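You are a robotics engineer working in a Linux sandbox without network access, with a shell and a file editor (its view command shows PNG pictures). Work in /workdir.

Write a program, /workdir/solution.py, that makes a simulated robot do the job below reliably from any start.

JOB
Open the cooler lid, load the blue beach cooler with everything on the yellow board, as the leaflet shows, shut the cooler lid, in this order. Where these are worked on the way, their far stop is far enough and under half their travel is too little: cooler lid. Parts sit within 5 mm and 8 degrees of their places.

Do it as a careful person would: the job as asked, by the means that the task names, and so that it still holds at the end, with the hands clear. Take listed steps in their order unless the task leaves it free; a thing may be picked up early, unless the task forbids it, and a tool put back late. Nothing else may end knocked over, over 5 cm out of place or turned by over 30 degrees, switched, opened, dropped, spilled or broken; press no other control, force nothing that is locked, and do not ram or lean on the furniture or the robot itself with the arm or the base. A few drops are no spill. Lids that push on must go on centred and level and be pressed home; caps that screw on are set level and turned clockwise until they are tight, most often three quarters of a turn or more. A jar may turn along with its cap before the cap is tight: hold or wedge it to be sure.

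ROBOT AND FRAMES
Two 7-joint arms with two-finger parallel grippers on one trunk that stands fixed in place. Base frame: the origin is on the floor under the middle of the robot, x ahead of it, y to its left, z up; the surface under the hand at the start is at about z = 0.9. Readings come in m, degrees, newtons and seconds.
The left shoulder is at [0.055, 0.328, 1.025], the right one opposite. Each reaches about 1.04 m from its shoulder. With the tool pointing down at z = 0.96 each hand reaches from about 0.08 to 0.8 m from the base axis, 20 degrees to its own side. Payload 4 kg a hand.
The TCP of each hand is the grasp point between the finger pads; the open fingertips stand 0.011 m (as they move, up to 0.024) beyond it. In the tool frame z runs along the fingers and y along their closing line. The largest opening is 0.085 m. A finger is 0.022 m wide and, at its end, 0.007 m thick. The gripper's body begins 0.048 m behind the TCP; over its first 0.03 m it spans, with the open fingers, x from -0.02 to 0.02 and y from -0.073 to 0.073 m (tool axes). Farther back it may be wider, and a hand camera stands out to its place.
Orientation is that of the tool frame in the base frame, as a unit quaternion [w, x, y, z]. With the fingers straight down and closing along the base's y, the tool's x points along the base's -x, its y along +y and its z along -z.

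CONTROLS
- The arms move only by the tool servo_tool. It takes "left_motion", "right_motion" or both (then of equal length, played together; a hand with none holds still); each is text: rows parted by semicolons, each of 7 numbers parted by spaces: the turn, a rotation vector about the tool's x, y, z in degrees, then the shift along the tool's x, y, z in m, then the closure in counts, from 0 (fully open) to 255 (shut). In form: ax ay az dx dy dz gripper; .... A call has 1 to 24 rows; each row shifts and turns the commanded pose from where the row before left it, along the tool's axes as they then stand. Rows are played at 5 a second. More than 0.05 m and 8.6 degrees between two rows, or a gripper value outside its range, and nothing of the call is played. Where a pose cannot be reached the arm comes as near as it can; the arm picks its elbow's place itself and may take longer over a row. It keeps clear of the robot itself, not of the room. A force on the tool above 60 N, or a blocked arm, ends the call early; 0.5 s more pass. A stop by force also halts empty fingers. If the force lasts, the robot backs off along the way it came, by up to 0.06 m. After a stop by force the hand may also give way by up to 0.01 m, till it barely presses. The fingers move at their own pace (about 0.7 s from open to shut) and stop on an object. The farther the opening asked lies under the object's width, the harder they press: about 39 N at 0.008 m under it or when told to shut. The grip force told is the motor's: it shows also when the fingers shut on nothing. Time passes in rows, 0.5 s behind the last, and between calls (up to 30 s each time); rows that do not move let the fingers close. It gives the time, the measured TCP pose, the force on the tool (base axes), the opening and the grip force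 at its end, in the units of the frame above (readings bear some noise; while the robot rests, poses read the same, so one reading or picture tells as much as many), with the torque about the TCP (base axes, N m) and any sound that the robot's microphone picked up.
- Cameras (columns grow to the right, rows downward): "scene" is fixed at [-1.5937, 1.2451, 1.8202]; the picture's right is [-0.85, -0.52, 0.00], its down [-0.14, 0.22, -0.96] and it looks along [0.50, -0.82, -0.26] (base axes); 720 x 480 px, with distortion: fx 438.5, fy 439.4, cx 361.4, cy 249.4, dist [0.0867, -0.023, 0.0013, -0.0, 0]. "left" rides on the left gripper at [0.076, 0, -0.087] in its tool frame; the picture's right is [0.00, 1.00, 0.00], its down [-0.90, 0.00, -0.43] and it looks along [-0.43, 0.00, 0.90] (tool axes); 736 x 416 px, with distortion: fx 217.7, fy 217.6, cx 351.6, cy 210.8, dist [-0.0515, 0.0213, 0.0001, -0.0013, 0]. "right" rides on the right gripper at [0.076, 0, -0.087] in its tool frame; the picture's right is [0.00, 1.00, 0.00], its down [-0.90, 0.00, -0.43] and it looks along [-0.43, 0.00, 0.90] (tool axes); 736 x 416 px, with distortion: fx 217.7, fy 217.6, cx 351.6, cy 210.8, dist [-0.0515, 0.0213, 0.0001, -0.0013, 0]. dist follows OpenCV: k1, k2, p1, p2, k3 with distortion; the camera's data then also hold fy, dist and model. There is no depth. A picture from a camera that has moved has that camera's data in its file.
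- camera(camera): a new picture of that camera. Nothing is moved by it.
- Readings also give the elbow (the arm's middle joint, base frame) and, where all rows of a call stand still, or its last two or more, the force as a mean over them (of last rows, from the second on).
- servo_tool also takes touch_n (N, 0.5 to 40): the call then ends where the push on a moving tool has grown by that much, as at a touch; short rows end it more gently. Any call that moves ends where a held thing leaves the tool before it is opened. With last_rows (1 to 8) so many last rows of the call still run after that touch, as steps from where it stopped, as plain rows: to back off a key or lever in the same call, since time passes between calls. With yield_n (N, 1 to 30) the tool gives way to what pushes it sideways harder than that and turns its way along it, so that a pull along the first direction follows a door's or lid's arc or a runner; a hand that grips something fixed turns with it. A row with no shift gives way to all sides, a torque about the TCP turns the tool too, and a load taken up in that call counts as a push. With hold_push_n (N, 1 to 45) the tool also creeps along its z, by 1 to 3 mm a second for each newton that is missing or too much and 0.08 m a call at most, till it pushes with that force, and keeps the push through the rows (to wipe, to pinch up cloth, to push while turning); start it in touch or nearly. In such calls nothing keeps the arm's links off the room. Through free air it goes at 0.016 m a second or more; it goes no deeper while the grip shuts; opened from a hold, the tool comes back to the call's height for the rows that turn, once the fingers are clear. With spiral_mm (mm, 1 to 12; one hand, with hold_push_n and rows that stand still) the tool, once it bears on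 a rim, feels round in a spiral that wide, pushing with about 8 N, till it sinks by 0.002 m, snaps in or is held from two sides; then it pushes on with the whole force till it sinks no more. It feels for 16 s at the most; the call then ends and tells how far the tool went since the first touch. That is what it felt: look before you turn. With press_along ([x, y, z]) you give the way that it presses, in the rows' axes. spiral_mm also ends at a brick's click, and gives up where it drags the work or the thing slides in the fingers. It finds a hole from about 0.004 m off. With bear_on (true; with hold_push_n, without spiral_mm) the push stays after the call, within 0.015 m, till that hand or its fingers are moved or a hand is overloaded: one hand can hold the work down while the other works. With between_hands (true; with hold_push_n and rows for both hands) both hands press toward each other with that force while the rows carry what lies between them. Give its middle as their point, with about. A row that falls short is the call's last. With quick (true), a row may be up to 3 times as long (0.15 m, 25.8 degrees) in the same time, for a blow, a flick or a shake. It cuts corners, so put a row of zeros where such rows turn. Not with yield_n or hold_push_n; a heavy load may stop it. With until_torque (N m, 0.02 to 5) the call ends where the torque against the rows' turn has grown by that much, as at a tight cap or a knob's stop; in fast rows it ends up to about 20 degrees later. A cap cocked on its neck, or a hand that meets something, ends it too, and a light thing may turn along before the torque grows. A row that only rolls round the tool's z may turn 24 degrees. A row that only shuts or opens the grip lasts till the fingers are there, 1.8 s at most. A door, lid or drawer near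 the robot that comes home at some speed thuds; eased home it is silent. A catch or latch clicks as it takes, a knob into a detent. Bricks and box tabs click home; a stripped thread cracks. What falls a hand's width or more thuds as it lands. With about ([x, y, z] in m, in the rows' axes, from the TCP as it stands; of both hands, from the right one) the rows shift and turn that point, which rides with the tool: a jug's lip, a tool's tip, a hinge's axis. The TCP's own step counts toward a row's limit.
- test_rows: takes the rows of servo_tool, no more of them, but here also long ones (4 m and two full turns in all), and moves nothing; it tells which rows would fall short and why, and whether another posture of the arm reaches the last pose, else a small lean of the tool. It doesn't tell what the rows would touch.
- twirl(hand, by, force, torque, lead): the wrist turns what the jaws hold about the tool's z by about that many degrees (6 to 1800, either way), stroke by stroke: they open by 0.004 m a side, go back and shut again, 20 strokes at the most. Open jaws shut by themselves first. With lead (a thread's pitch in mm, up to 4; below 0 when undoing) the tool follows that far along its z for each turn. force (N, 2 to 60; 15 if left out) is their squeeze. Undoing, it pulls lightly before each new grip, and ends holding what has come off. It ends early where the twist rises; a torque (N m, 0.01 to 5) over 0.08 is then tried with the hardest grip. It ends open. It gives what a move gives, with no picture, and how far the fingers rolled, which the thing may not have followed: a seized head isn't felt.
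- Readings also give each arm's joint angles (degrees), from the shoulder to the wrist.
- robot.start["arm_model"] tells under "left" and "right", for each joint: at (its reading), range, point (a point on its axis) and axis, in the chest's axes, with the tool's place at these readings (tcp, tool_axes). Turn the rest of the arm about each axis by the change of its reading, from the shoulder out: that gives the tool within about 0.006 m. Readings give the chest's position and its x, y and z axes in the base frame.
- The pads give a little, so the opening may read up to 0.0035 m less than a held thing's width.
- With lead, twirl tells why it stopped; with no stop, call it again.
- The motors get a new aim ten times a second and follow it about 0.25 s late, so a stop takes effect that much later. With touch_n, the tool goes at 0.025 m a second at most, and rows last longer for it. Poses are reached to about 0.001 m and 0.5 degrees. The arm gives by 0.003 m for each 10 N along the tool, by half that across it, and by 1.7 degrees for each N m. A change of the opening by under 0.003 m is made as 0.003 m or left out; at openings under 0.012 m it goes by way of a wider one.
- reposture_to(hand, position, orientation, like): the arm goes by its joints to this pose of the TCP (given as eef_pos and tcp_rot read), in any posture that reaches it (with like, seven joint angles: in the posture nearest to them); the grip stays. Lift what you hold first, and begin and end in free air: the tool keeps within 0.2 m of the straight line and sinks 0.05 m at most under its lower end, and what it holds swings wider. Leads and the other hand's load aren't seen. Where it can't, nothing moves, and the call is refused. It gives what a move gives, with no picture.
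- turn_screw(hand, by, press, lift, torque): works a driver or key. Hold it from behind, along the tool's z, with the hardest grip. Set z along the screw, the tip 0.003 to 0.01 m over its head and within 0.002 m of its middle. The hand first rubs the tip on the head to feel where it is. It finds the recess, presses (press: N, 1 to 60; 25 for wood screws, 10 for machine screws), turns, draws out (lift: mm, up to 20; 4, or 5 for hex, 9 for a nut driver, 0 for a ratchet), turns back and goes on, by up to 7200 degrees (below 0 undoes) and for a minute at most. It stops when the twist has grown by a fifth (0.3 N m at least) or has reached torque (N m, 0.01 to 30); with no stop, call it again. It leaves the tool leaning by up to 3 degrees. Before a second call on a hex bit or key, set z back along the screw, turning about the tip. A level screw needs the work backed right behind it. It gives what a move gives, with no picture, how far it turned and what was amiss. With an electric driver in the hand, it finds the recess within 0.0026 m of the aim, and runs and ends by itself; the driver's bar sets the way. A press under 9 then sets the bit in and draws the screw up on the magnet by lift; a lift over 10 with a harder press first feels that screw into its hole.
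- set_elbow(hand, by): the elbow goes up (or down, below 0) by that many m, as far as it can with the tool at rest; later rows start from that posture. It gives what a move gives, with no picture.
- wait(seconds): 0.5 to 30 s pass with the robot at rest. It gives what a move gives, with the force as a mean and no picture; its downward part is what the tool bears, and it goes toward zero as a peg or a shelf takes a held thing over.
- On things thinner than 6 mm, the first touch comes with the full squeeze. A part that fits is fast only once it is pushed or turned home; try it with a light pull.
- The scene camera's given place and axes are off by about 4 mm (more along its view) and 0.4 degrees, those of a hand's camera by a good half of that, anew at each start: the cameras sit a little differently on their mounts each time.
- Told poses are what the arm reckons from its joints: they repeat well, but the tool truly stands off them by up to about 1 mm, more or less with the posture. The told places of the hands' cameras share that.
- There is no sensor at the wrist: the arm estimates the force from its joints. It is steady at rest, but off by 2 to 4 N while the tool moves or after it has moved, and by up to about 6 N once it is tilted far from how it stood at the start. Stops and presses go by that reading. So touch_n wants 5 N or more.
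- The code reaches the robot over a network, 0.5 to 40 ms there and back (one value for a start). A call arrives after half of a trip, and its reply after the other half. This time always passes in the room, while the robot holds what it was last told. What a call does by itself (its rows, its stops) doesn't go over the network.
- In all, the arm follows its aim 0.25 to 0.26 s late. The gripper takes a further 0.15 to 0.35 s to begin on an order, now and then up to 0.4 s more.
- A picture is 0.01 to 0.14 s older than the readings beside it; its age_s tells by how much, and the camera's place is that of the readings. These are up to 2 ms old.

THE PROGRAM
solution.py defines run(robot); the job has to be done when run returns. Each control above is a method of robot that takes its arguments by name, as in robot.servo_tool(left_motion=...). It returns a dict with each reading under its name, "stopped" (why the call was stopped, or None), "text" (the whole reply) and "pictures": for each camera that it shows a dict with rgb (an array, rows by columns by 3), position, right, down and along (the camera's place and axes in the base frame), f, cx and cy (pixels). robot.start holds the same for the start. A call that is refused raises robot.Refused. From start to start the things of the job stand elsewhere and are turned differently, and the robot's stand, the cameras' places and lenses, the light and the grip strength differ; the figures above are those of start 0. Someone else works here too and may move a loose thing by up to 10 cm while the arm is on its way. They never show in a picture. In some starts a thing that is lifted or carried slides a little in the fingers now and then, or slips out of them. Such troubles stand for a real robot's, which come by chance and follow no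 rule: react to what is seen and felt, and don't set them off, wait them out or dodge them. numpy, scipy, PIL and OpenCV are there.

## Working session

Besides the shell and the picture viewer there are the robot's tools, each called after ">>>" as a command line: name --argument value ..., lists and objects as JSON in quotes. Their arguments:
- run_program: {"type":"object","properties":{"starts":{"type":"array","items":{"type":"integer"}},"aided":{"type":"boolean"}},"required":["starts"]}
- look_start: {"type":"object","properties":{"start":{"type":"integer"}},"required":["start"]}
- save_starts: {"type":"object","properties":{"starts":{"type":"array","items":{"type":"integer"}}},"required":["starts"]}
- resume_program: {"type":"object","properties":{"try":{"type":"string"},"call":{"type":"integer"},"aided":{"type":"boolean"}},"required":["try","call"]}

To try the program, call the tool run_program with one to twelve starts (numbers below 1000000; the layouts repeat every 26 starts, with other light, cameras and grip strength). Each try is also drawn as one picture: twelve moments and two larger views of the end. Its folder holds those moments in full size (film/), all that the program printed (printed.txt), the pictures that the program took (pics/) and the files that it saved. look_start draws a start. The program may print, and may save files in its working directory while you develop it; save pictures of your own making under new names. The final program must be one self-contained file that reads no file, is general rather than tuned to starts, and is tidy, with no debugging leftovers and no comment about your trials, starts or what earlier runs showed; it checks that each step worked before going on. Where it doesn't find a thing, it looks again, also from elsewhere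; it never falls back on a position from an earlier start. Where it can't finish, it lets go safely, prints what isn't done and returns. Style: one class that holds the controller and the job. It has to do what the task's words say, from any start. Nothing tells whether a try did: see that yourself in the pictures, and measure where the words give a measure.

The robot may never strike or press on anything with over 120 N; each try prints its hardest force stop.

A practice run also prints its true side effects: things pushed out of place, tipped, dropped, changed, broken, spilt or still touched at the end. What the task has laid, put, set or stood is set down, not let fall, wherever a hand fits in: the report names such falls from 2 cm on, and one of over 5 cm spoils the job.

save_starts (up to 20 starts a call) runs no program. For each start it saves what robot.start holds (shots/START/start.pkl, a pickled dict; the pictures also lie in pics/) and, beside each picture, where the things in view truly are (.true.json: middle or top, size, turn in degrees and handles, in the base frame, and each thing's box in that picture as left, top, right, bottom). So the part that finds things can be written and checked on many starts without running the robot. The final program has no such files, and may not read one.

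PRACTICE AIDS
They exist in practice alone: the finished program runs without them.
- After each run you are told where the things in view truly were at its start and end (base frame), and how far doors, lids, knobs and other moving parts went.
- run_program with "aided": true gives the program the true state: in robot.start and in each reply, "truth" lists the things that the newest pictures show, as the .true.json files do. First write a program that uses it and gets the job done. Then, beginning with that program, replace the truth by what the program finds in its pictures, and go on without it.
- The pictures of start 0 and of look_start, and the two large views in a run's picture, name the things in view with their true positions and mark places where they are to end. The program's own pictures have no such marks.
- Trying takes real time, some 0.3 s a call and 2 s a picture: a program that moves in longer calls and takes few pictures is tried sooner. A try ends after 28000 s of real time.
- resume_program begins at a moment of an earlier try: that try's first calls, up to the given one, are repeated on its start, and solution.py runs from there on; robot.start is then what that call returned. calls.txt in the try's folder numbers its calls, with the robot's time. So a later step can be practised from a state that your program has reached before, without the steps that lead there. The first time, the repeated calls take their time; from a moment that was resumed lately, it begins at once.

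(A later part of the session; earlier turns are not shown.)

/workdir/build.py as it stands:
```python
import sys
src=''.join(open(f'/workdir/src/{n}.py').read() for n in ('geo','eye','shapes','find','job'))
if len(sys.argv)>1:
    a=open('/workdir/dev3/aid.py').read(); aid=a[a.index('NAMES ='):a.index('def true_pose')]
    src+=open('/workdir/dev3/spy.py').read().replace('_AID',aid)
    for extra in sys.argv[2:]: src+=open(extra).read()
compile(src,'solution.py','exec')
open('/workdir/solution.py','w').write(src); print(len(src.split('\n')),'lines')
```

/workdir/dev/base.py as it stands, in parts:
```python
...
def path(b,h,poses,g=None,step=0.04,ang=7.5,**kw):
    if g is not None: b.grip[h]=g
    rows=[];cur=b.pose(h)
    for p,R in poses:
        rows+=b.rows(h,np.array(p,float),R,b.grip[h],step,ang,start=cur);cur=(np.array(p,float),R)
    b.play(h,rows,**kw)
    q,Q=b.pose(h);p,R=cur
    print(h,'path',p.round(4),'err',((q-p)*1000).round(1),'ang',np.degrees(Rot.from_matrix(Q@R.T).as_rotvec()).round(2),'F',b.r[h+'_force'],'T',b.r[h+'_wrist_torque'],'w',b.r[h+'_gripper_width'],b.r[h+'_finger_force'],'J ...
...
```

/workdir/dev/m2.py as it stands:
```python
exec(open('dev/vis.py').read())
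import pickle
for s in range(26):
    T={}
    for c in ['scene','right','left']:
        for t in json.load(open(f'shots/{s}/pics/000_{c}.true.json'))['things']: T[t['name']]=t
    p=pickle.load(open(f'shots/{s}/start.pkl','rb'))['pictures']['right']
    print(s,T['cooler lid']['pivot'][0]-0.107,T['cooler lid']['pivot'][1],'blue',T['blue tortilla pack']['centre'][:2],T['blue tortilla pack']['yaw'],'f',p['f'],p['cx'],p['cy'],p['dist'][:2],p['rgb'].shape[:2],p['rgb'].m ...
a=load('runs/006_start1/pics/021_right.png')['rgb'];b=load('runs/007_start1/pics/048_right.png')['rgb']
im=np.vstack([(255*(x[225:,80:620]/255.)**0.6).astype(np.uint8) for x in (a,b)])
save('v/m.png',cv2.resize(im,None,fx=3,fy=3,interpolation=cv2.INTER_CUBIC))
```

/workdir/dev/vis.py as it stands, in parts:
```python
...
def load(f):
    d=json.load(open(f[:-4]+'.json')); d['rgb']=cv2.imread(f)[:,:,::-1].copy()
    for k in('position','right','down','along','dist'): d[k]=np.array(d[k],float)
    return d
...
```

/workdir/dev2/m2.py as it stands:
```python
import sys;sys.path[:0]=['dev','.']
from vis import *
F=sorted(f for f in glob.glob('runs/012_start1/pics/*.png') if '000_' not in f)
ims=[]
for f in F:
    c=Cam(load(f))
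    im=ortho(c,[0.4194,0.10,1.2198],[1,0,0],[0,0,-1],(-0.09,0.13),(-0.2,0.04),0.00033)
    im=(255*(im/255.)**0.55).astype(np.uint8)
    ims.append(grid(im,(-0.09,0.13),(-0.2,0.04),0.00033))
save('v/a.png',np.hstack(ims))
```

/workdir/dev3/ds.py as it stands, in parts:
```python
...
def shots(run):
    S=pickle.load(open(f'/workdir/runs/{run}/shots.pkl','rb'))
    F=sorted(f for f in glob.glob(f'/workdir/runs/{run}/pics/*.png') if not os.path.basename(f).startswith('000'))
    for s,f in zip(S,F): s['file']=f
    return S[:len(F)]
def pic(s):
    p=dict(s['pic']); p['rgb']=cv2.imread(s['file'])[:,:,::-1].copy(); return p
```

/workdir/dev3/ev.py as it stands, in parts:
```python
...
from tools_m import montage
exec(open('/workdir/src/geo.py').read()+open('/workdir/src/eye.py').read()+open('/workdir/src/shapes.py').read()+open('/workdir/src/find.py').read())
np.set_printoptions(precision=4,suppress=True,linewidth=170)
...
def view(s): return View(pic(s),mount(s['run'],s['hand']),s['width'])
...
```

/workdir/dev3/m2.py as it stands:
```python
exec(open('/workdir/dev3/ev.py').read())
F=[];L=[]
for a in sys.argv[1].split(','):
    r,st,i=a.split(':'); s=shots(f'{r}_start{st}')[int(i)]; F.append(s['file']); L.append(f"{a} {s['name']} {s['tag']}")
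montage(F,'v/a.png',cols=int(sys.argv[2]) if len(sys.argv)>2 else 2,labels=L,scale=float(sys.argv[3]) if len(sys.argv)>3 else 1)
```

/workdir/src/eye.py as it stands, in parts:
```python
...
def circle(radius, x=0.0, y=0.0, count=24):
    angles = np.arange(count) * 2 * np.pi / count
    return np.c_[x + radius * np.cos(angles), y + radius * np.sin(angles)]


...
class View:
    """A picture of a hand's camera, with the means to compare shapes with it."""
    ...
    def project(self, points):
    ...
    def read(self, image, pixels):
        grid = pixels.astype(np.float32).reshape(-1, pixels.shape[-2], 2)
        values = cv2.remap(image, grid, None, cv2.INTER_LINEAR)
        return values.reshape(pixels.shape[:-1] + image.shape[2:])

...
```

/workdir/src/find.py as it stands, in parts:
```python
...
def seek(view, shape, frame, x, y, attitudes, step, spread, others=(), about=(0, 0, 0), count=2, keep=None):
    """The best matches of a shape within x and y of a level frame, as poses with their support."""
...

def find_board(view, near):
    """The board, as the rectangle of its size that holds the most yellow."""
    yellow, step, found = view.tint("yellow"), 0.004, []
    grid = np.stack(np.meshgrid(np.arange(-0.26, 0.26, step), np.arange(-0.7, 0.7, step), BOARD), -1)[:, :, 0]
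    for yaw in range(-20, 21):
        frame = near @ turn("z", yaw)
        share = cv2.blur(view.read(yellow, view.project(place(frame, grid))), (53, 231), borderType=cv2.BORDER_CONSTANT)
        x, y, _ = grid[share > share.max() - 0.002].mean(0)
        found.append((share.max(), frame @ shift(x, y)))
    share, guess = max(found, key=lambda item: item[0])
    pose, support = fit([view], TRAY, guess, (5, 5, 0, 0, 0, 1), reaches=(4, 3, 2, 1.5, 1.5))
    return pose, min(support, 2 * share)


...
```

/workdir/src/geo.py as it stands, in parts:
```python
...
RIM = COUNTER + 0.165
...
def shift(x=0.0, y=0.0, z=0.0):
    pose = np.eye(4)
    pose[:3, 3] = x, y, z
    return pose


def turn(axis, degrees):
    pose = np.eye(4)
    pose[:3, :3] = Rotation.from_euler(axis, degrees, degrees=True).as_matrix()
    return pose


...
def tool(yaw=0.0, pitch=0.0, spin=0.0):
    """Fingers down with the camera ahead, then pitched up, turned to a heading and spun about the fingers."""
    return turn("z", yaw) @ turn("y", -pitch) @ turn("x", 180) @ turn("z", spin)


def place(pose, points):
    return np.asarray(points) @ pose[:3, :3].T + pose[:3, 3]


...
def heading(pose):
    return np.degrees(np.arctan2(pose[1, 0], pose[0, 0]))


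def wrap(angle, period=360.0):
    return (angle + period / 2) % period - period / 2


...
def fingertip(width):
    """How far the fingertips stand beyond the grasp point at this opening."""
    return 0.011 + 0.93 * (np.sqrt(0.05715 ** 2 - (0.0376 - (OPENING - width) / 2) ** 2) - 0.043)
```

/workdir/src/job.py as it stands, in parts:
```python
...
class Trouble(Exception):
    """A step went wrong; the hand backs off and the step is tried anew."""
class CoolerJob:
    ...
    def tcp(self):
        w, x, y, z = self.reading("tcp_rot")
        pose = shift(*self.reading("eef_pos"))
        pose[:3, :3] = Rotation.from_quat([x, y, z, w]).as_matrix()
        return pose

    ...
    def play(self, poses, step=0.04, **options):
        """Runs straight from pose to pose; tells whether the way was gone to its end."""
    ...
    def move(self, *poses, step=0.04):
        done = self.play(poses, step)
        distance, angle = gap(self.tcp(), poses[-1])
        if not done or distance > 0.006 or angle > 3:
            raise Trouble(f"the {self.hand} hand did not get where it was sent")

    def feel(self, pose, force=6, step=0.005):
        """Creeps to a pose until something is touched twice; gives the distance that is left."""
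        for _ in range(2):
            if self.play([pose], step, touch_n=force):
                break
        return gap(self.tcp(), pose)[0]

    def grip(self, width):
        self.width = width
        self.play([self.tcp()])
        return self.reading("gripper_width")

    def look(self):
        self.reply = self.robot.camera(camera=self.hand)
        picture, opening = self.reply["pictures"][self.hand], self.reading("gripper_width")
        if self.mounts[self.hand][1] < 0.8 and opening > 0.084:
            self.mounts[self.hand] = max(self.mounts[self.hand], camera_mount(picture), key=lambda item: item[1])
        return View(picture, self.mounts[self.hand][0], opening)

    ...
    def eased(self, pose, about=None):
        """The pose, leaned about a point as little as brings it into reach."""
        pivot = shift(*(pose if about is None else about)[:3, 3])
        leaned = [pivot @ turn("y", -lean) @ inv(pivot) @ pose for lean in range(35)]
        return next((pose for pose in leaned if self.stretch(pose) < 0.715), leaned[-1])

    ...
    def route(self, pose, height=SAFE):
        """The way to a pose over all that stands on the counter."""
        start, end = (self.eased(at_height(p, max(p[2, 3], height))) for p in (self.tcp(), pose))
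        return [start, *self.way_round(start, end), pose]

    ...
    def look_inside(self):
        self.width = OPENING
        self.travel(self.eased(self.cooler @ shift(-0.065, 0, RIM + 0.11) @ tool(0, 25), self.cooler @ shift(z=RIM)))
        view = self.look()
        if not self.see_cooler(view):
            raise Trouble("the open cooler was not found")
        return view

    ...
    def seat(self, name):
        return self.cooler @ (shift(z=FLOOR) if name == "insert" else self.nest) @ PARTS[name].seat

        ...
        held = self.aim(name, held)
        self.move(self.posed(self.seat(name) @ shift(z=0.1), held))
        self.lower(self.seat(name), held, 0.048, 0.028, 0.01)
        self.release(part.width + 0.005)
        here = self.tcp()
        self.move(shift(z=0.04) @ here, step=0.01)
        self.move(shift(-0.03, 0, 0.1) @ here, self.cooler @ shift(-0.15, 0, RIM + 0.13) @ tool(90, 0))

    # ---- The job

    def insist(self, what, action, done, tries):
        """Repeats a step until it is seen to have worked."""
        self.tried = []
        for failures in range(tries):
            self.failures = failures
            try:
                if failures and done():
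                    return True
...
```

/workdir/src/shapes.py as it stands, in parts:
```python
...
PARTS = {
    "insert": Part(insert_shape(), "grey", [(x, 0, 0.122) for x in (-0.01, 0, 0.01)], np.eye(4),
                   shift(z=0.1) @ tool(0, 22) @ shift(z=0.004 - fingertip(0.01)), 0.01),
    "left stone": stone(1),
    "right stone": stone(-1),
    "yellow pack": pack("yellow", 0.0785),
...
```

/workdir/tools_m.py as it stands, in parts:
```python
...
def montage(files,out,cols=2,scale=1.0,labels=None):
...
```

View /workdir/v/a.png

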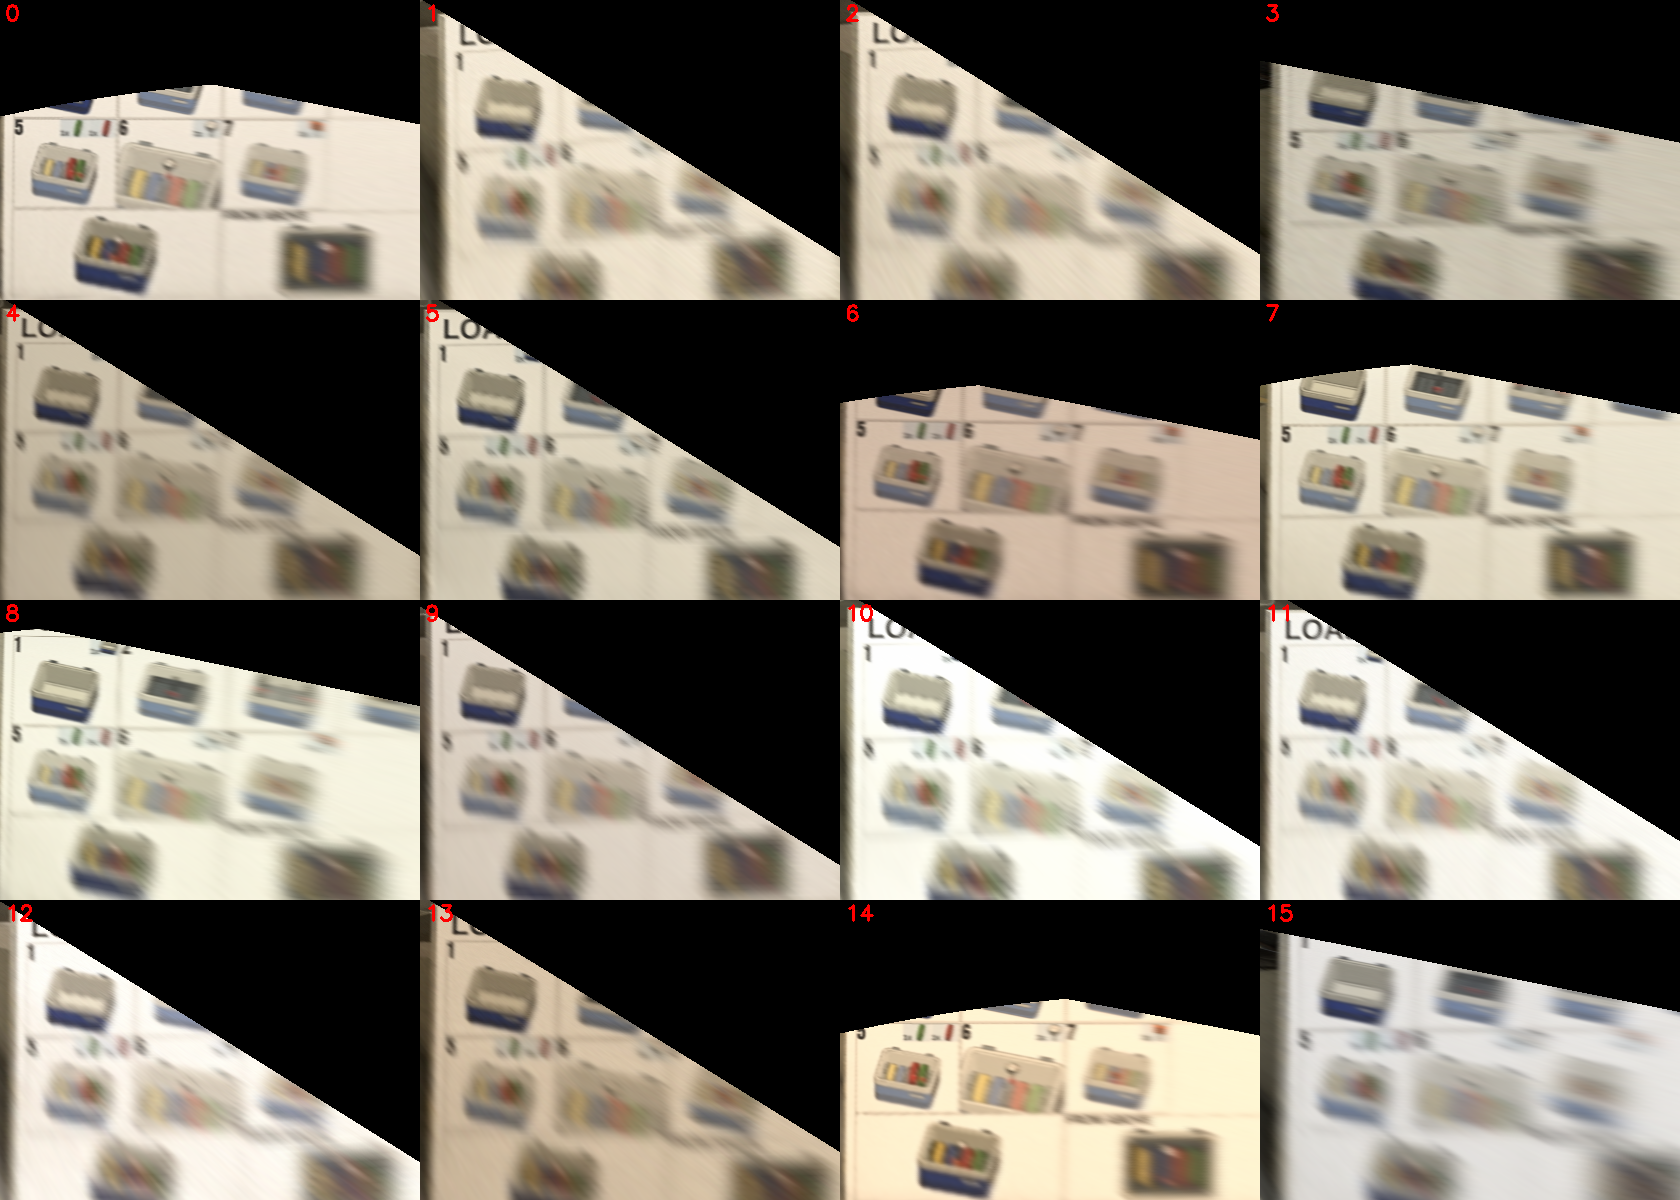

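```bash
cd /workdir && python3 -c "
import cv2
im=cv2.imread('v/b.png'); cv2.imwrite('v/b.png',cv2.resize(im,None,fx=0.7,fy=0.7,interpolation=cv2.INTER_AREA))"; ls runs/003_start1/pics runs/004_start1/pics runs/005*/pics | head -60
```

```text
runs/003_start1/pics:
000_left.json
000_left.png
000_right.json
000_right.png
000_scene.json
000_scene.png

runs/004_start1/pics:
000_left.json
000_left.png
000_right.json
000_right.png
000_scene.json
000_scene.png
002_right.json
002_right.png
004_right.json
004_right.png
006_right.json
006_right.png
007_scene.json
007_scene.png

runs/005_start1/pics:
000_left.json
000_left.png
000_right.json
000_right.png
000_scene.json
000_scene.png
004_right.json
004_right.png
006_right.json
006_right.png
008_right.json
008_right.png
010_right.json
010_right.png
013_right.json
013_right.png
015_right.json
015_right.png
017_right.json
017_right.png
019_right.json
019_right.png
021_right.json
021_right.png
```

View /workdir/v/b.png

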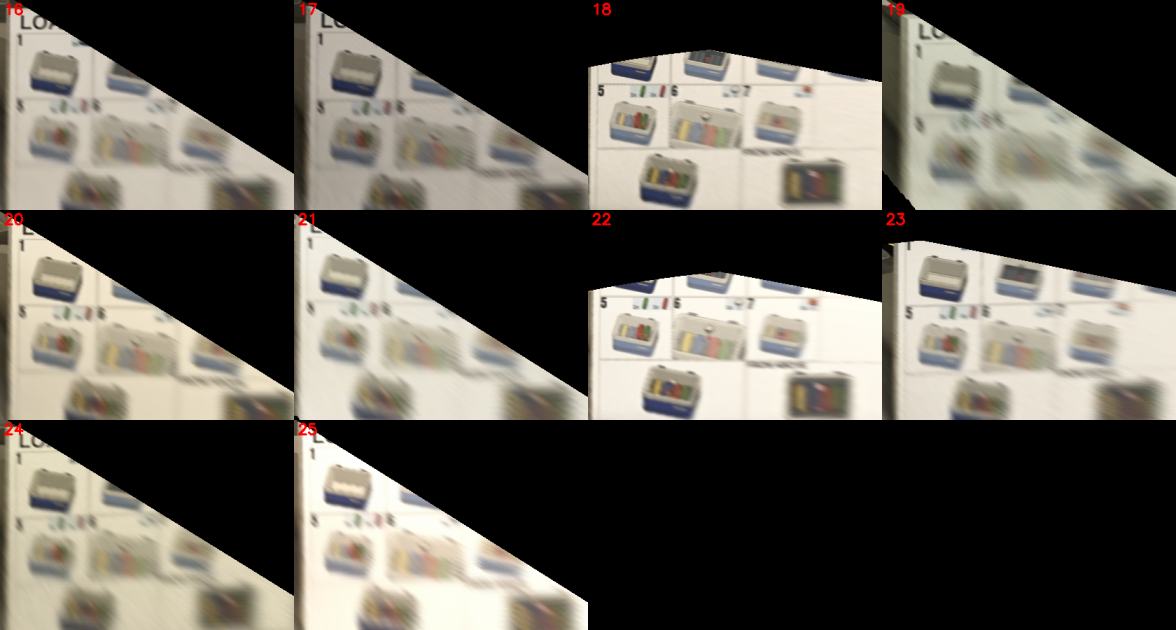

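```bash
cd /workdir && cat > /tmp/c.py <<'E'
exec(open('/workdir/dev3/ev.py').read())
T=[]
for st in (4,10,25,14):
    S=shots(f'029_start{st}'); s=[s for s in S if 'look_inside' in s['tag']][-1]; s['run']=f'029_start{st}'
    v=View(pic(s),np.eye(4),s['width']); c=v.project(place(s['cooler'],[0.0,0,1.02])).astype(int)
    im=cv2.imread(s['file'])[max(0,c[1]-65):c[1]+65,c[0]-100:c[0]+100]; T.append(cv2.resize(im,(700,455),interpolation=cv2.INTER_CUBIC))
cv2.imwrite('v/a.png',np.vstack([np.hstack(T[:2]),np.hstack(T[2:])]))
F=sorted(glob.glob('runs/005_start1/pics/0*_right.png'))[1:]+sorted(glob.glob('runs/004_start1/pics/0*_right.png'))[1:]
montage(F,'v/b.png',cols=4,labels=[f[5:] for f in F],scale=0.4)
E
python3 /tmp/c.py
```

```text
(no output)
```

View /workdir/v/a.png

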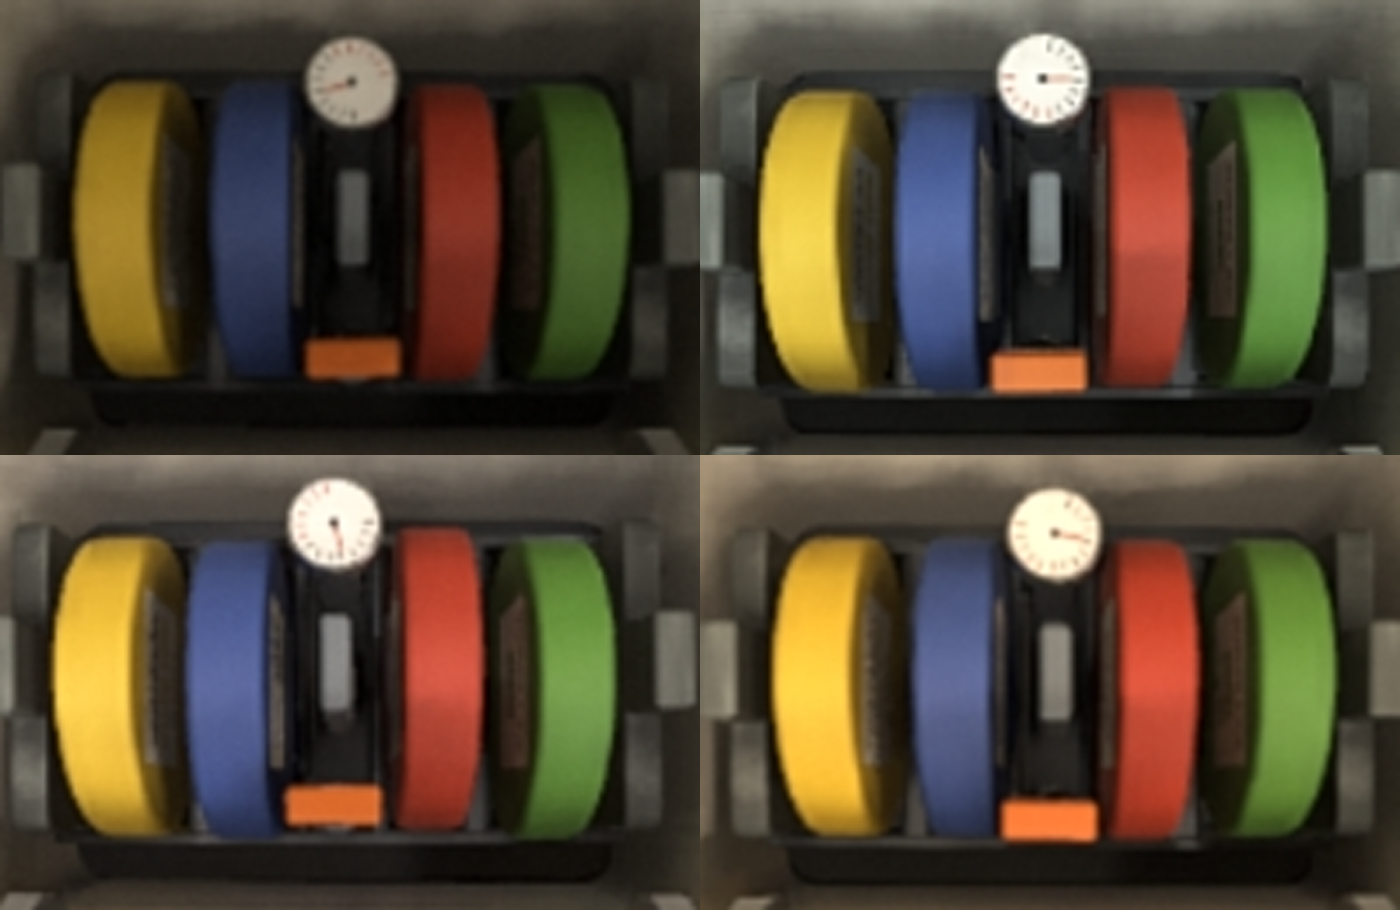

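View /workdir/v/b.png

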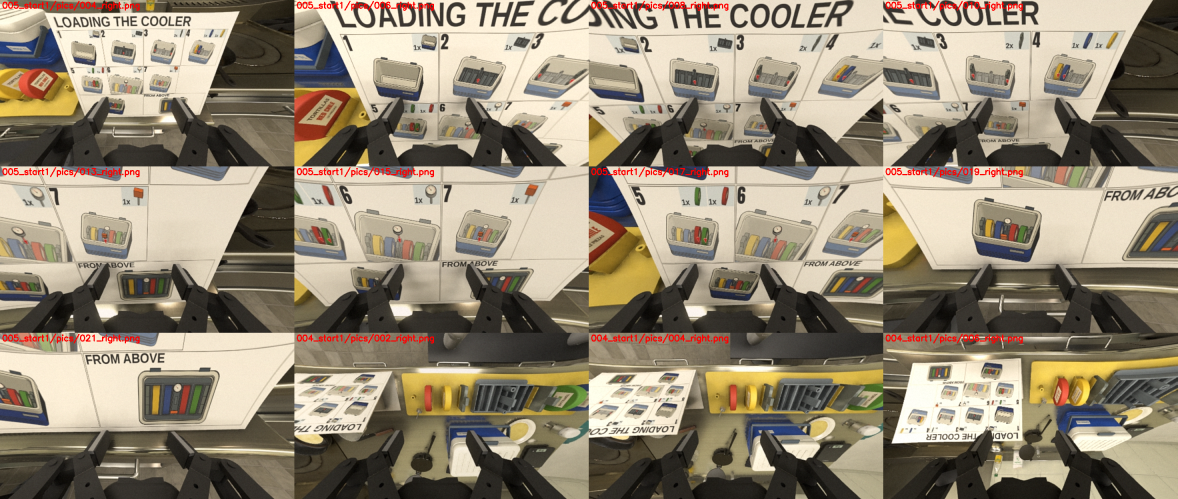

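```bash
cd /workdir && python3 -c "
import cv2,numpy as np
a=cv2.imread('runs/005_start1/pics/021_right.png')[80:240,340:560]; b=cv2.imread('runs/005_start1/pics/015_right.png')[40:200,160:380]
cv2.imwrite('v/a.png',np.hstack([cv2.resize(x,None,fx=3.6,fy=3.6,interpolation=cv2.INTER_CUBIC) for x in (a,b)]))"
```

```text
(no output)
```

View /workdir/v/a.png

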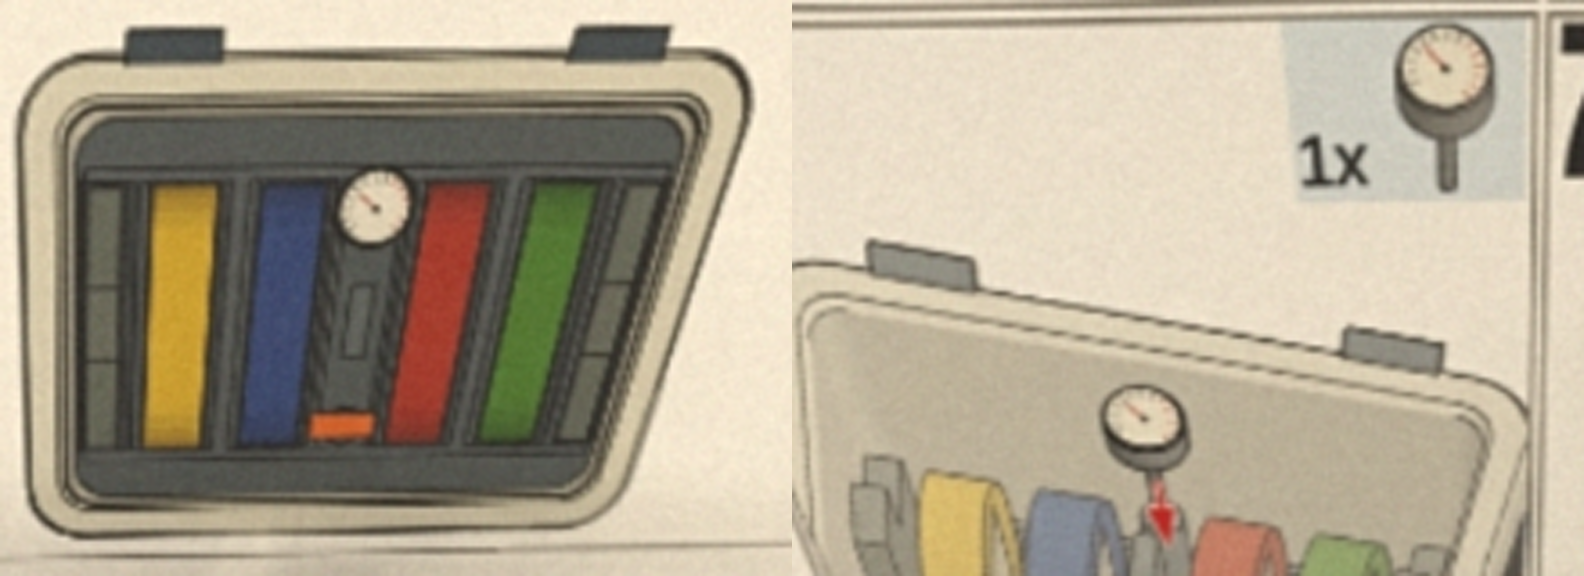

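```bash
cd /workdir && cat > /tmp/c.py <<'E'
exec(open('/workdir/dev3/ev.py').read())
T=[]
for st in (4,10,25,14,7,18):
    S=shots(f'029_start{st}')
    for tag in ('see_pin','aim'):
        s=[s for s in S if tag in s['tag'] and s['name']=='marker'][-1]
        t=[t for t in s['truth'] if 'marker' in t['name']][0]
        v=View(pic(s),np.eye(4),s['width']); c=v.project(np.array([t['centre']]))[0].astype(int)
        im=cv2.imread(s['file'])[max(0,c[1]-50):c[1]+50,c[0]-60:c[0]+60]; im=cv2.resize(im,(300,250),interpolation=cv2.INTER_CUBIC); cv2.putText(im,f"{st} {t['yaw']}",(3,20),0,0.6,(255,0,0),2); T.append(im)
print(t)
a=cv2.imread('runs/005_start1/pics/013_right.png')
T+= [cv2.resize(x,(300,250),interpolation=cv2.INTER_CUBIC) for x in (a[40:110,290:374],a[130:200,230:314],cv2.imread('runs/005_start1/pics/019_right.png')[110:190,250:346])]
cv2.imwrite('v/a.png',np.vstack([np.hstack(T[i:i+5]) for i in (0,5,10)]))
E
python3 /tmp/c.py; python3 -c "
import json,glob
f=sorted(glob.glob('/workdir/shots/1/**/*.true.json',recursive=True)+glob.glob('/workdir/pics/*true.json'))[:3]; print(f)
for x in f:
    d=json.load(open(x)); d=d if isinstance(d,list) else d.get('things',d)
    for t in d:
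        if isinstance(t,dict) and any(k in t['name'] for k in ('therm','marker','insert','red')): print(t)
"
```

```text
{'name': 'table marker', 'centre': [0.654, -0.049, 1.135], 'size': [0.03, 0.012, 0.072], 'yaw': 90.0, 'tilt': 0, 'foot_top_z': [1.099, 1.171]}
['/workdir/shots/1/pics/000_left.true.json', '/workdir/shots/1/pics/000_right.true.json', '/workdir/shots/1/pics/000_scene.true.json']
{'name': 'cooler insert', 'centre': [0.337, -0.118, 0.973], 'size': [0.245, 0.165, 0.122], 'yaw': -90.0, 'tilt': 0, 'foot_top_z': [0.912, 1.034], 'box': [-722, -60, 118, 208]}
{'name': 'red tortilla pack', 'centre': [0.336, -0.453, 0.965], 'size': [0.026, 0.115, 0.106], 'yaw': -90.0, 'tilt': 0, 'foot_top_z': [0.912, 1.018]}
{'name': 'dial thermometer', 'centre': [0.426, -0.515, 0.928], 'size': [0.032, 0.032, 0.058], 'yaw': -116.0, 'tilt': 90, 'foot_top_z': [0.912, 0.944], 'box': [-725, 181, -612, 232]}
{'name': 'table marker', 'centre': [0.368, 0.264, 0.918], 'size': [0.03, 0.012, 0.072], 'yaw': 95.0, 'tilt': 90, 'foot_top_z': [0.912, 0.924], 'box': [289, 139, 313, 192]}
{'name': 'cooler insert', 'centre': [0.337, -0.118, 0.973], 'size': [0.245, 0.165, 0.122], 'yaw': -90.0, 'tilt': 0, 'foot_top_z': [0.912, 1.034], 'box': [418, 55, 705, 207]}
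{'name': 'red tortilla pack', 'centre': [0.336, -0.453, 0.965], 'size': [0.026, 0.115, 0.106], 'yaw': -90.0, 'tilt': 0, 'foot_top_z': [0.912, 1.018], 'box': [203, 84, 272, 194]}
{'name': 'dial thermometer', 'centre': [0.426, -0.515, 0.928], 'size': [0.032, 0.032, 0.058], 'yaw': -116.0, 'tilt': 90, 'foot_top_z': [0.912, 0.944], 'box': [217, 183, 243, 221]}
{'name': 'table marker', 'centre': [0.368, 0.264, 0.918], 'size': [0.03, 0.012, 0.072], 'yaw': 95.0, 'tilt': 90, 'foot_top_z': [0.912, 0.924]}
{'name': 'cooler insert', 'centre': [0.337, -0.118, 0.973], 'size': [0.245, 0.165, 0.122], 'yaw': -90.0, 'tilt': 0, 'foot_top_z': [0.912, 1.034], 'box': [307, 304, 459, 415]}
{'name': 'red tortilla pack', 'centre': [0.336, -0.453, 0.965], 'size': [0.026, 0.115, 0.106], 'yaw': -90.0, 'tilt': 0, 'foot_top_z': [0.912, 1.018], 'box': [525, 282, 580, 345]}
{'name': 'dial thermometer', 'centre': [0.426, -0.515, 0.928], 'size': [0.032, 0.032, 0.058], 'yaw': -116.0, 'tilt': 90, 'foot_top_z': [0.912, 0.944], 'box': [541, 273, 545, 283]}
{'name': 'table marker', 'centre': [0.368, 0.264, 0.918], 'size': [0.03, 0.012, 0.072], 'yaw': 95.0, 'tilt': 90, 'foot_top_z': [0.912, 0.924], 'box': [151, 371, 156, 390]}
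```

View /workdir/v/a.png

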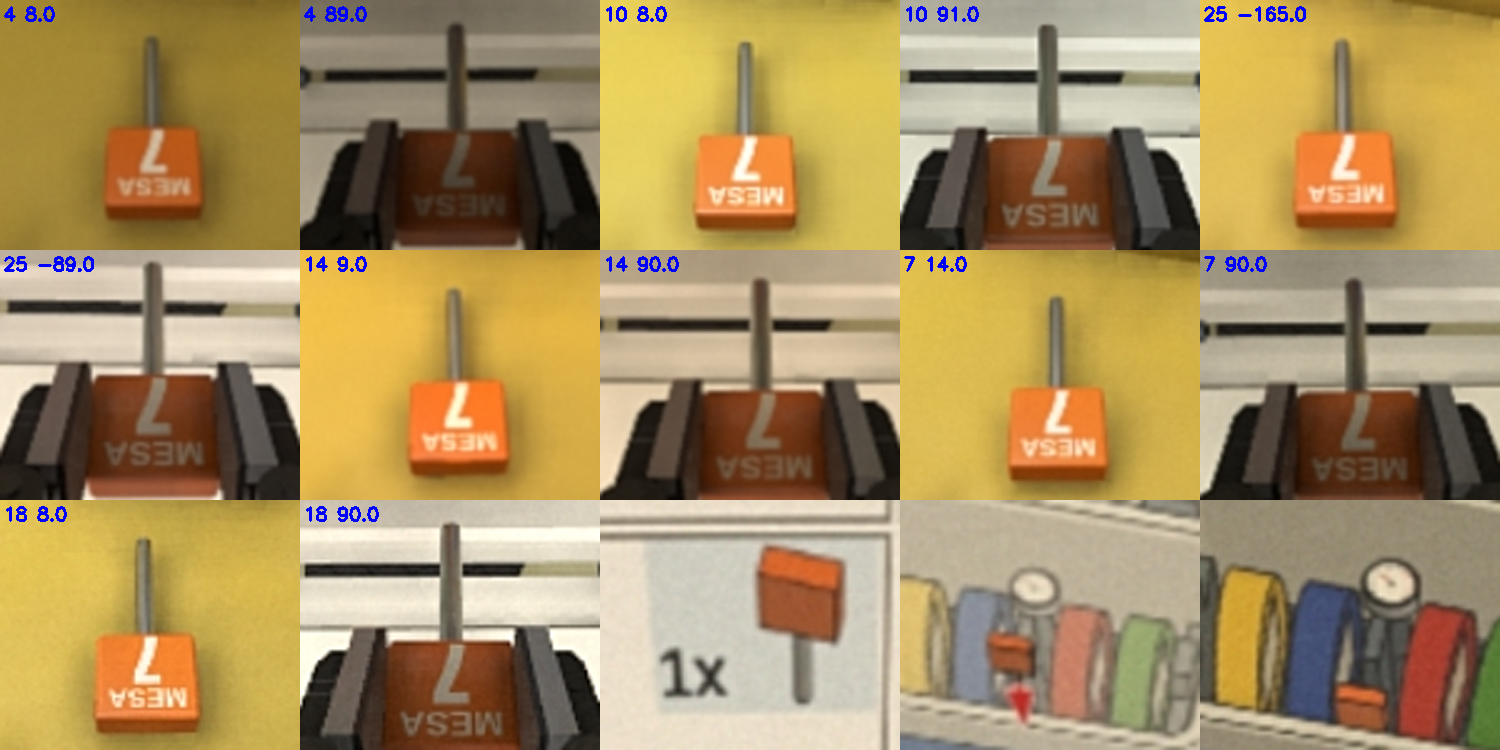

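```bash
cd /workdir && cat > dev3/n1.py <<'E'
exec(open('/workdir/dev3/ev.py').read())
part=PARTS['thermometer']
def find_needle(view, pose):
    rays = circle(1.0, count=360)[:, None] * np.arange(0.003, 0.009, 0.0005)[:, None]
    rgb = np.log(view.read(view.rgb, view.project(place(pose, np.insert(rays, 2, 0.014, 2)))) + 12)
    redness = (rgb[..., 0] - rgb[..., 1]).mean(1)
    return np.convolve(np.tile(redness,3), np.hanning(31), 'same')[360:720].argmax()
E=[]
for r in ('021','022','026','029'):
    for d in sorted(glob.glob(f'/workdir/runs/{r}_start*')):
        run=os.path.basename(d)
        for s in shots(run):
            if 'look_inside' in s['tag'] and s['name'] in('thermometer','marker'):
                t=[t for t in s['truth'] if 'therm' in t['name']]
                if not t or abs(t[0]['centre'][2]-1.002)>0.003: continue
                s['run']=run; v=view(s); seat=s['cooler']@s['nest']@part.seat
                pose,sup=seek(v,part.shape,seat,0.004,0.004,[np.eye(4)],0.001,(2,2,1,1,1,0),about=(0,0,0.014))[0]
                a=find_needle(v,pose)+heading(pose); E.append(wrap(a-t[0]['yaw']-90))
E=np.array(E); print(E.round()); print(np.median(E),E.std())
# leaflet
im=cv2.imread('runs/005_start1/pics/021_right.png').astype(np.float32)
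src=np.float32([[78,182],[675,180],[620,447],[80,450]])/3.6+[340,80]
dst=np.float32([[0,0],[2440,0],[2440,1186],[0,1186]])/3+[0,100]
w=cv2.warpPerspective(im,cv2.getPerspectiveTransform(src.astype(np.float32),dst.astype(np.float32)),(820,520),flags=cv2.INTER_CUBIC)
cv2.imwrite('v/a.png',cv2.resize(np.clip(w[40:240,300:520],0,255).astype(np.uint8),None,fx=3,fy=3))
E
python3 dev3/n1.py
```

```text
[54. 55. 55. 54. 54. 53. 55. 55. 57. 53. 54. 51. 53. 52. 52. 54. 53. 55. 54. 53. 53. 54. 55. 53. 55. 52. 54. 54. 54. 56. 58. 52. 57. 52. 54. 54. 56. 53. 56. 56. 59. 57.
 59. 52. 54. 53. 50. 51. 54. 54. 53. 54. 56. 55. 54. 54. 53. 54. 53. 59. 52. 52. 54. 55. 55. 55. 54. 52. 53. 53. 55. 55. 56. 54. 54. 56. 58. 50. 48. 53. 54. 55. 51. 53.
 54. 55. 55.]
54.06058044246299 1.856258943078064
```

View /workdir/v/a.png

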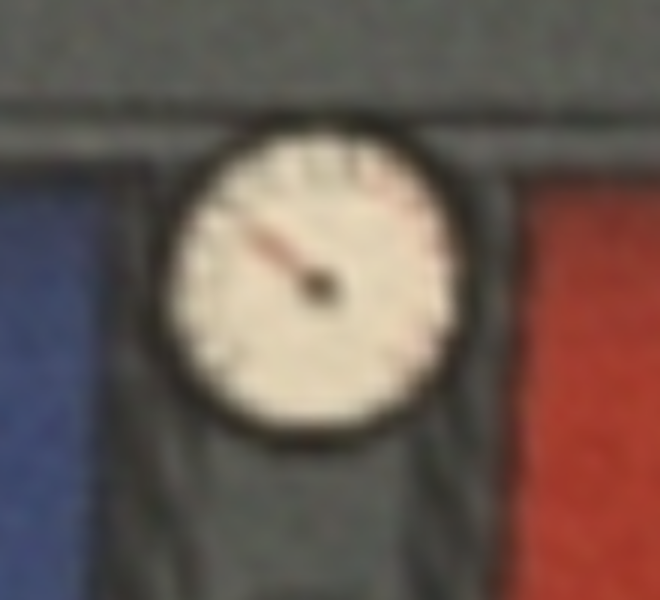

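```bash
cd /workdir && python3 - <<'E'
s=open('src/find.py').read()
s=s.replace('''def find_board(view, near):''','''def find_dial(view, seat):
    """The seated thermometer's pose, the heading of its red needle there in degrees, and the support."""
    pose, support = seek(view, PARTS["thermometer"].shape, seat, 0.005, 0.005, [np.eye(4)], 0.001, (2, 2, 1, 1, 1, 0), about=(0, 0, 0.014))[0]
    rays = circle(1.0, count=360)[:, None] * np.arange(0.003, 0.009, 0.0005)[:, None]
    rgb = np.log(view.read(view.rgb, view.project(place(pose, np.insert(rays, 2, 0.014, 2)))) + 12)
    redness = np.convolve(np.tile((rgb[..., 0] - rgb[..., 1]).mean(1), 3), np.hanning(31), "same")
    return pose, redness[360:720].argmax(), support


def find_board(view, near):''')
open('src/find.py','w').write(s)
s=open('src/shapes.py').read()
s+='''NEEDLE = 54  # the needle's heading on the upright dial, as the leaflet shows it
DIAL_HOLD = shift(0.008, 0, 0.011) @ tool(0, 24) @ shift(z=-fingertip(0.031))
'''
open('src/shapes.py','w').write(s)
s=open('src/job.py').read()
s=s.replace('''    # ---- The job
''','''    def see_dial(self):
        """Where the seated thermometer stands, and by how many degrees its dial has yet to turn."""
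        seat, self.width = self.seat("thermometer"), 0.038
        self.move(*self.route(shift(z=0.035) @ seat @ DIAL_HOLD, RIM + 0.01))
        pose, needle, support = find_dial(self.look(), seat)
        if support < 0.5:
            raise Trouble("the dial was not found")
        return shift(*(pose[:2, 3] - seat[:2, 3])) @ seat, wrap(NEEDLE - needle)

    def turn_dial(self):
        """Turns the thermometer in its tube, in strokes for which it is raised clear of the packs."""
        for _ in range(7):
            pose, angle = self.see_dial()
            if abs(angle) < 3:
                break
            stroke = np.clip(angle, -45, 45)
            raised = shift(z=min(0.013, 0.003 + abs(stroke) / 2000)) @ pose
            self.move(shift(z=0.012) @ pose @ DIAL_HOLD, step=0.02)
            self.feel(pose @ DIAL_HOLD)
            self.grip(0.0)
            self.play([raised @ DIAL_HOLD, self.eased(raised @ turn("z", stroke) @ DIAL_HOLD)], step=0.02)
            self.grip(0.038)
            self.move(self.eased(shift(z=0.018) @ self.tcp()), step=0.02)

    # ---- The job
''')
open('src/job.py','w').write(s)
E
cat > dev3/x3.py <<'E'

def practice(j):
    real = j.see_dial
    def see():
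        p, a = real(); t = [t for t in j.last if "therm" in t["name"]][0]
        print(round(j.state["time_s"]), "todo", a, "true", round(wrap(heading(j.seat("insert")) - 90 - t["yaw"])), "pos err", ((p[:3, 3] - [*t["centre"][:2], t["centre"][2] + 0.015]) * 1000).round(1), t["tilt"])
        return p, a
    j.see_dial = see
    j.turn_dial(); j.look_inside()
E
python3 - <<'E'
exec(open('/workdir/dev3/ev.py').read())
for st in (4,9,10,25,14,7,12):
    S=shots(f'029_start{st}'); i=[i for i,s in enumerate(S) if 'look_inside' in s['tag'] and s['name']=='thermometer'][-1]
    print(st,i,S[i]['time'],[t['yaw'] for t in S[i]['truth'] if 'therm' in t['name']],S[i]['cooler'][:2,3])
E
```

```text
4 46 390.0 [-35.0] [ 0.6559 -0.2059]
9 46 355.7 [79.0] [ 0.7063 -0.2539]
10 42 354.5 [128.0] [ 0.6041 -0.2083]
25 42 378.5 [53.0] [ 0.6027 -0.0586]
14 51 400.8 [115.0] [ 0.6086 -0.2028]
7 49 431.1 [79.0] [ 0.6186 -0.0579]
12 42 362.9 [101.0] [ 0.6699 -0.1611]
```

```bash
cd /workdir && python3 dev3/res.py 029_start9 46 dev3/x3.py
```

```text
1381 lines
/workdir/runs/029_start9/pics/244_right.png 355.7 look_inside<is_loaded
211 355.7 s camera
```

>>> resume_program --try "029_start9" --call 211 --aided true

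```text
start 9: the program ran to its end; ended at 402 s after 37 calls; force stops 0; side effects: none; picture: runs/030_start9/film.png
truly, at the start (base frame, m): cooler lid middle [0.703, -0.255, 1.078], turned to -0.0 degrees (shut 0.0, open 108.0); cooler insert middle [0.416, -0.183, 0.973], turned 95.0 degrees; warming stone middle [0.436, 0.012, 0.965], turned -90.0 degrees; warming stone middle [0.433, -0.348, 0.965], turned -90.0 degrees; yellow tortilla pack middle [0.433, -0.423, 0.965], turned -90.0 degrees; blue tortilla pack middle [0.437, 0.167, 0.965], turned -90.0 degrees; red tortilla pack middle [0.432, -0.503, 0.965], turned -90.0 degrees; green tortilla pack middle [0.436, 0.087, 0.965], turned -90.0 degrees; table marker middle [0.355, 0.265, 0.918], turned -75.0 degrees; cooler handle middle [0.607, -0.255, 1.0], turned to 112.0 degrees (shut 112.0, open 0.0); yellow parts board middle [0.434, -0.168, 0.922], turned -90.0 degrees; dial middle [0.64, 0.29, 0.948], turned to 0.0 degrees (shut 0.0, open 355.0); kitchen timer middle [0.64, 0.29, 0.917], turned -100.0 degrees; beach cooler middle [0.705, -0.255, 0.982], turned -90.0 degrees; middle drawer middle [0.469, -0.368, 0.754], slid to 0.0 (shut 0.0, open 0.38)
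truly, at the end (base frame, m): cooler lid middle [0.858, -0.255, 1.166], turned to 108.0 degrees (shut 0.0, open 108.0); cooler insert middle [0.705, -0.253, 0.979], turned 90.0 degrees; warming stone middle [0.706, -0.142, 0.991], turned -90.0 degrees; warming stone middle [0.707, -0.362, 0.991], turned -90.0 degrees; yellow tortilla pack middle [0.706, -0.174, 0.991], turned -90.0 degrees; blue tortilla pack middle [0.706, -0.219, 0.991], turned -90.0 degrees; red tortilla pack middle [0.706, -0.287, 0.991], turned -90.0 degrees; green tortilla pack middle [0.705, -0.332, 0.991], turned -90.0 degrees; dial thermometer middle [0.753, -0.253, 1.002], turned -93.0 degrees; table marker middle [0.355, 0.265, 0.918], turned -75.0 degrees; cooler handle middle [0.608, -0.254, 1.0], turned to 112.0 degrees (shut 112.0, open 0.0); beach cooler middle [0.706, -0.254, 0.982], turned -90.0 degrees; yellow parts board middle [0.434, -0.168, 0.922], turned -90.0 degrees; press lever middle [0.759, -0.509, 0.939], turned to 183.0 degrees (shut 0.0, open 183.0); tortilla middle [0.665, 0.05, 0.906], its own corners [[0.718, 0.005, 0.906], [0.71, 0.103, 0.906], [0.611, 0.095, 0.906], [0.62, -0.004, 0.906]], 100% lying open; white plate middle [0.665, 0.05, 0.91], turned -90.0 degrees
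truly, parts that move: cooler lid turns from 0 (shut) to 108 (open) degrees: -0 at the start, -0 to 108 on the way, 108 at the end; cooler handle turns from 112 (shut) to 0 (open) degrees: 112 at the start, 112 to 112 on the way, 112 at the end; dial turns from 0 (shut) to 355 (open) degrees: 0 at the start, 0 to 0 on the way, 0 at the end; middle drawer slides from 0 (shut) to 380 (open) mm: 0 at the start, 0 to 0 on the way, 0 at the end; press lever turns from 0 (shut) to 183 (open) degrees: 183 at the start, 183 to 183 on the way, 183 at the end; left drawer slides from 0 (shut) to 380 (open) mm: 0 at the start, 0 to 0 on the way, 0 at the end; right drawer slides from 0 (shut) to 380 (open) mm: 0 at the start, 0 to 0 on the way, 0 at the end
359 todo -167.0 true -169 pos err [1.1 0.5 1.1] 2
369 todo -124.0 true -124 pos err [0.6 1.  1.1] 0
379 todo -80.0 true -79 pos err [0.4 0.8 1.1] 0
389 todo -37.0 true -33 pos err [0.1 0.3 1.1] 2
400 todo 1.0 true 3 pos err [1.2 0.4 1.1] 0
```

```bash
cd /workdir && cut -c1-200 runs/030_start9/log.txt | head -24; python3 dev3/m2.py 030:9:0,030:9:4 2 1
```

```text
 359.2 move see_dial r [ 0.752 -0.252  1.085] e [-0.1 -0.  -0.3] F [-1.5, -0.7, 0.4] w 0.0379 J [ 23  40  36  51 -24  71   6] 
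 359.2   LOOK 0  see_dial<see
 360.1 move turn_dial r [ 0.754 -0.253  1.062] e [0.2 0.  0.1] F [-0.5, -0.8, 1.2] w 0.0379 J [ 23  40  36  55 -24  67   6] 
 361.3 feel turn_dial r [ 0.754 -0.253  1.05 ] e [0.2 0.5 0.1] F [-1.7, -1.1, 2.2] w 0.0379 J [ 23  40  35  57 -25  65   6] 
 362.4 grip turn_dial r [ 0.754 -0.252  1.05 ] e [ 0.2 -0.8 -0.1] F [-1.6, -0.3, 1.3] w 0.0312 J [ 23  40  35  57 -25  65   6] 
 365.1 turn_dial practice r [ 0.754 -0.251  1.063] e [-0.3  0.3  0.3] F [1.3, -1.3, 0.6] w 0.0312 J [ 29  52  52  35 -22  86 -45] 
 366.2 grip turn_dial r [ 0.754 -0.251  1.064] e [-0.2  0.1 -0.1] F [-0.5, -0.8, -0.5] w 0.0384 J [ 29  52  52  35 -22  86 -45] 
 366.9 move turn_dial r [ 0.754 -0.251  1.082] e [-0.9  0.  -0.4] F [-0.6, -0.1, -0.5] w 0.0379 J [ 27  52  51  30 -22  90 -46] 
 369.2 move see_dial r [ 0.752 -0.252  1.085] e [0.7 0.4 1.4] F [-1.2, -0.2, -0.2] w 0.0384 J [ 23  40  36  51 -24  71   5] 
 369.2   LOOK 1  see_dial<see
 370.2 move turn_dial r [ 0.752 -0.252  1.062] e [ 0.2 -0.8 -1. ] F [-1.4, 0.1, 1.6] w 0.0384 J [ 24  40  37  56 -26  67   7] 
 371.3 feel turn_dial r [ 0.752 -0.252  1.05 ] e [-0.5  0.6  0.6] F [-1.6, 0.6, 1.3] w 0.0384 J [ 24  40  37  58 -26  65   7] 
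 372.4 grip turn_dial r [ 0.752 -0.251  1.051] e [0.  0.2 0.2] F [-1.2, -0.3, 1.1] w 0.0312 J [ 24  40  37  57 -26  65   7] 
 375.1 turn_dial practice r [ 0.753 -0.251  1.063] e [-0.1 -0.5 -0.7] F [-1.1, 0.1, 1.5] w 0.0312 J [ 29  52  51  36 -22  86 -45] 
 376.2 grip turn_dial r [ 0.752 -0.251  1.063] e [ 0.   0.  -0.1] F [-0.9, -0.8, 0.1] w 0.0384 J [ 29  52  51  35 -22  86 -45] 
 376.9 move turn_dial r [ 0.752 -0.251  1.08 ] e [ 0.2  0.3 -0.3] F [-0.1, -0.6, -0.2] w 0.0384 J [ 27  52  51  31 -22  90 -46] 
 379.2 move see_dial r [ 0.752 -0.252  1.085] e [ 0.2 -0.4  1. ] F [-1.1, -0.2, -1.1] w 0.0384 J [ 23  40  38  51 -25  71   6] 
 379.2   LOOK 2  see_dial<see
 380.2 move turn_dial r [ 0.753 -0.251  1.062] e [-0.3  0.5  0.1] F [-0.8, -1.4, 1.5] w 0.0384 J [ 24  40  37  56 -26  66   7] 
 381.3 feel turn_dial r [ 0.753 -0.251  1.05 ] e [-0.3 -0.5 -0.7] F [-0.4, 1.1, 2.5] w 0.0384 J [ 24  41  37  57 -26  66   7] 
 382.4 grip turn_dial r [ 0.753 -0.252  1.05 ] e [ 0.  -0.3  1.1] F [-1.1, 0.2, 1.6] w 0.0312 J [ 24  41  37  57 -26  66   7] 
 385.1 turn_dial practice r [ 0.753 -0.25   1.063] e [-0.3 -0.2 -1.2] F [-2.6, -1.8, 0.7] w 0.0312 J [ 29  52  53  35 -23  86 -45] 
 386.2 grip turn_dial r [ 0.753 -0.25   1.062] e [0.1 1.1 1. ] F [0.9, -0.9, 0.1] w 0.0384 J [ 30  52  53  36 -23  85 -45] 
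 386.9 move turn_dial r [ 0.753 -0.249  1.081] e [ 0.1 -0.5 -1.5] F [0.3, 0.0, -0.1] w 0.0384 J [ 28  52  52  31 -23  89 -45] 
```

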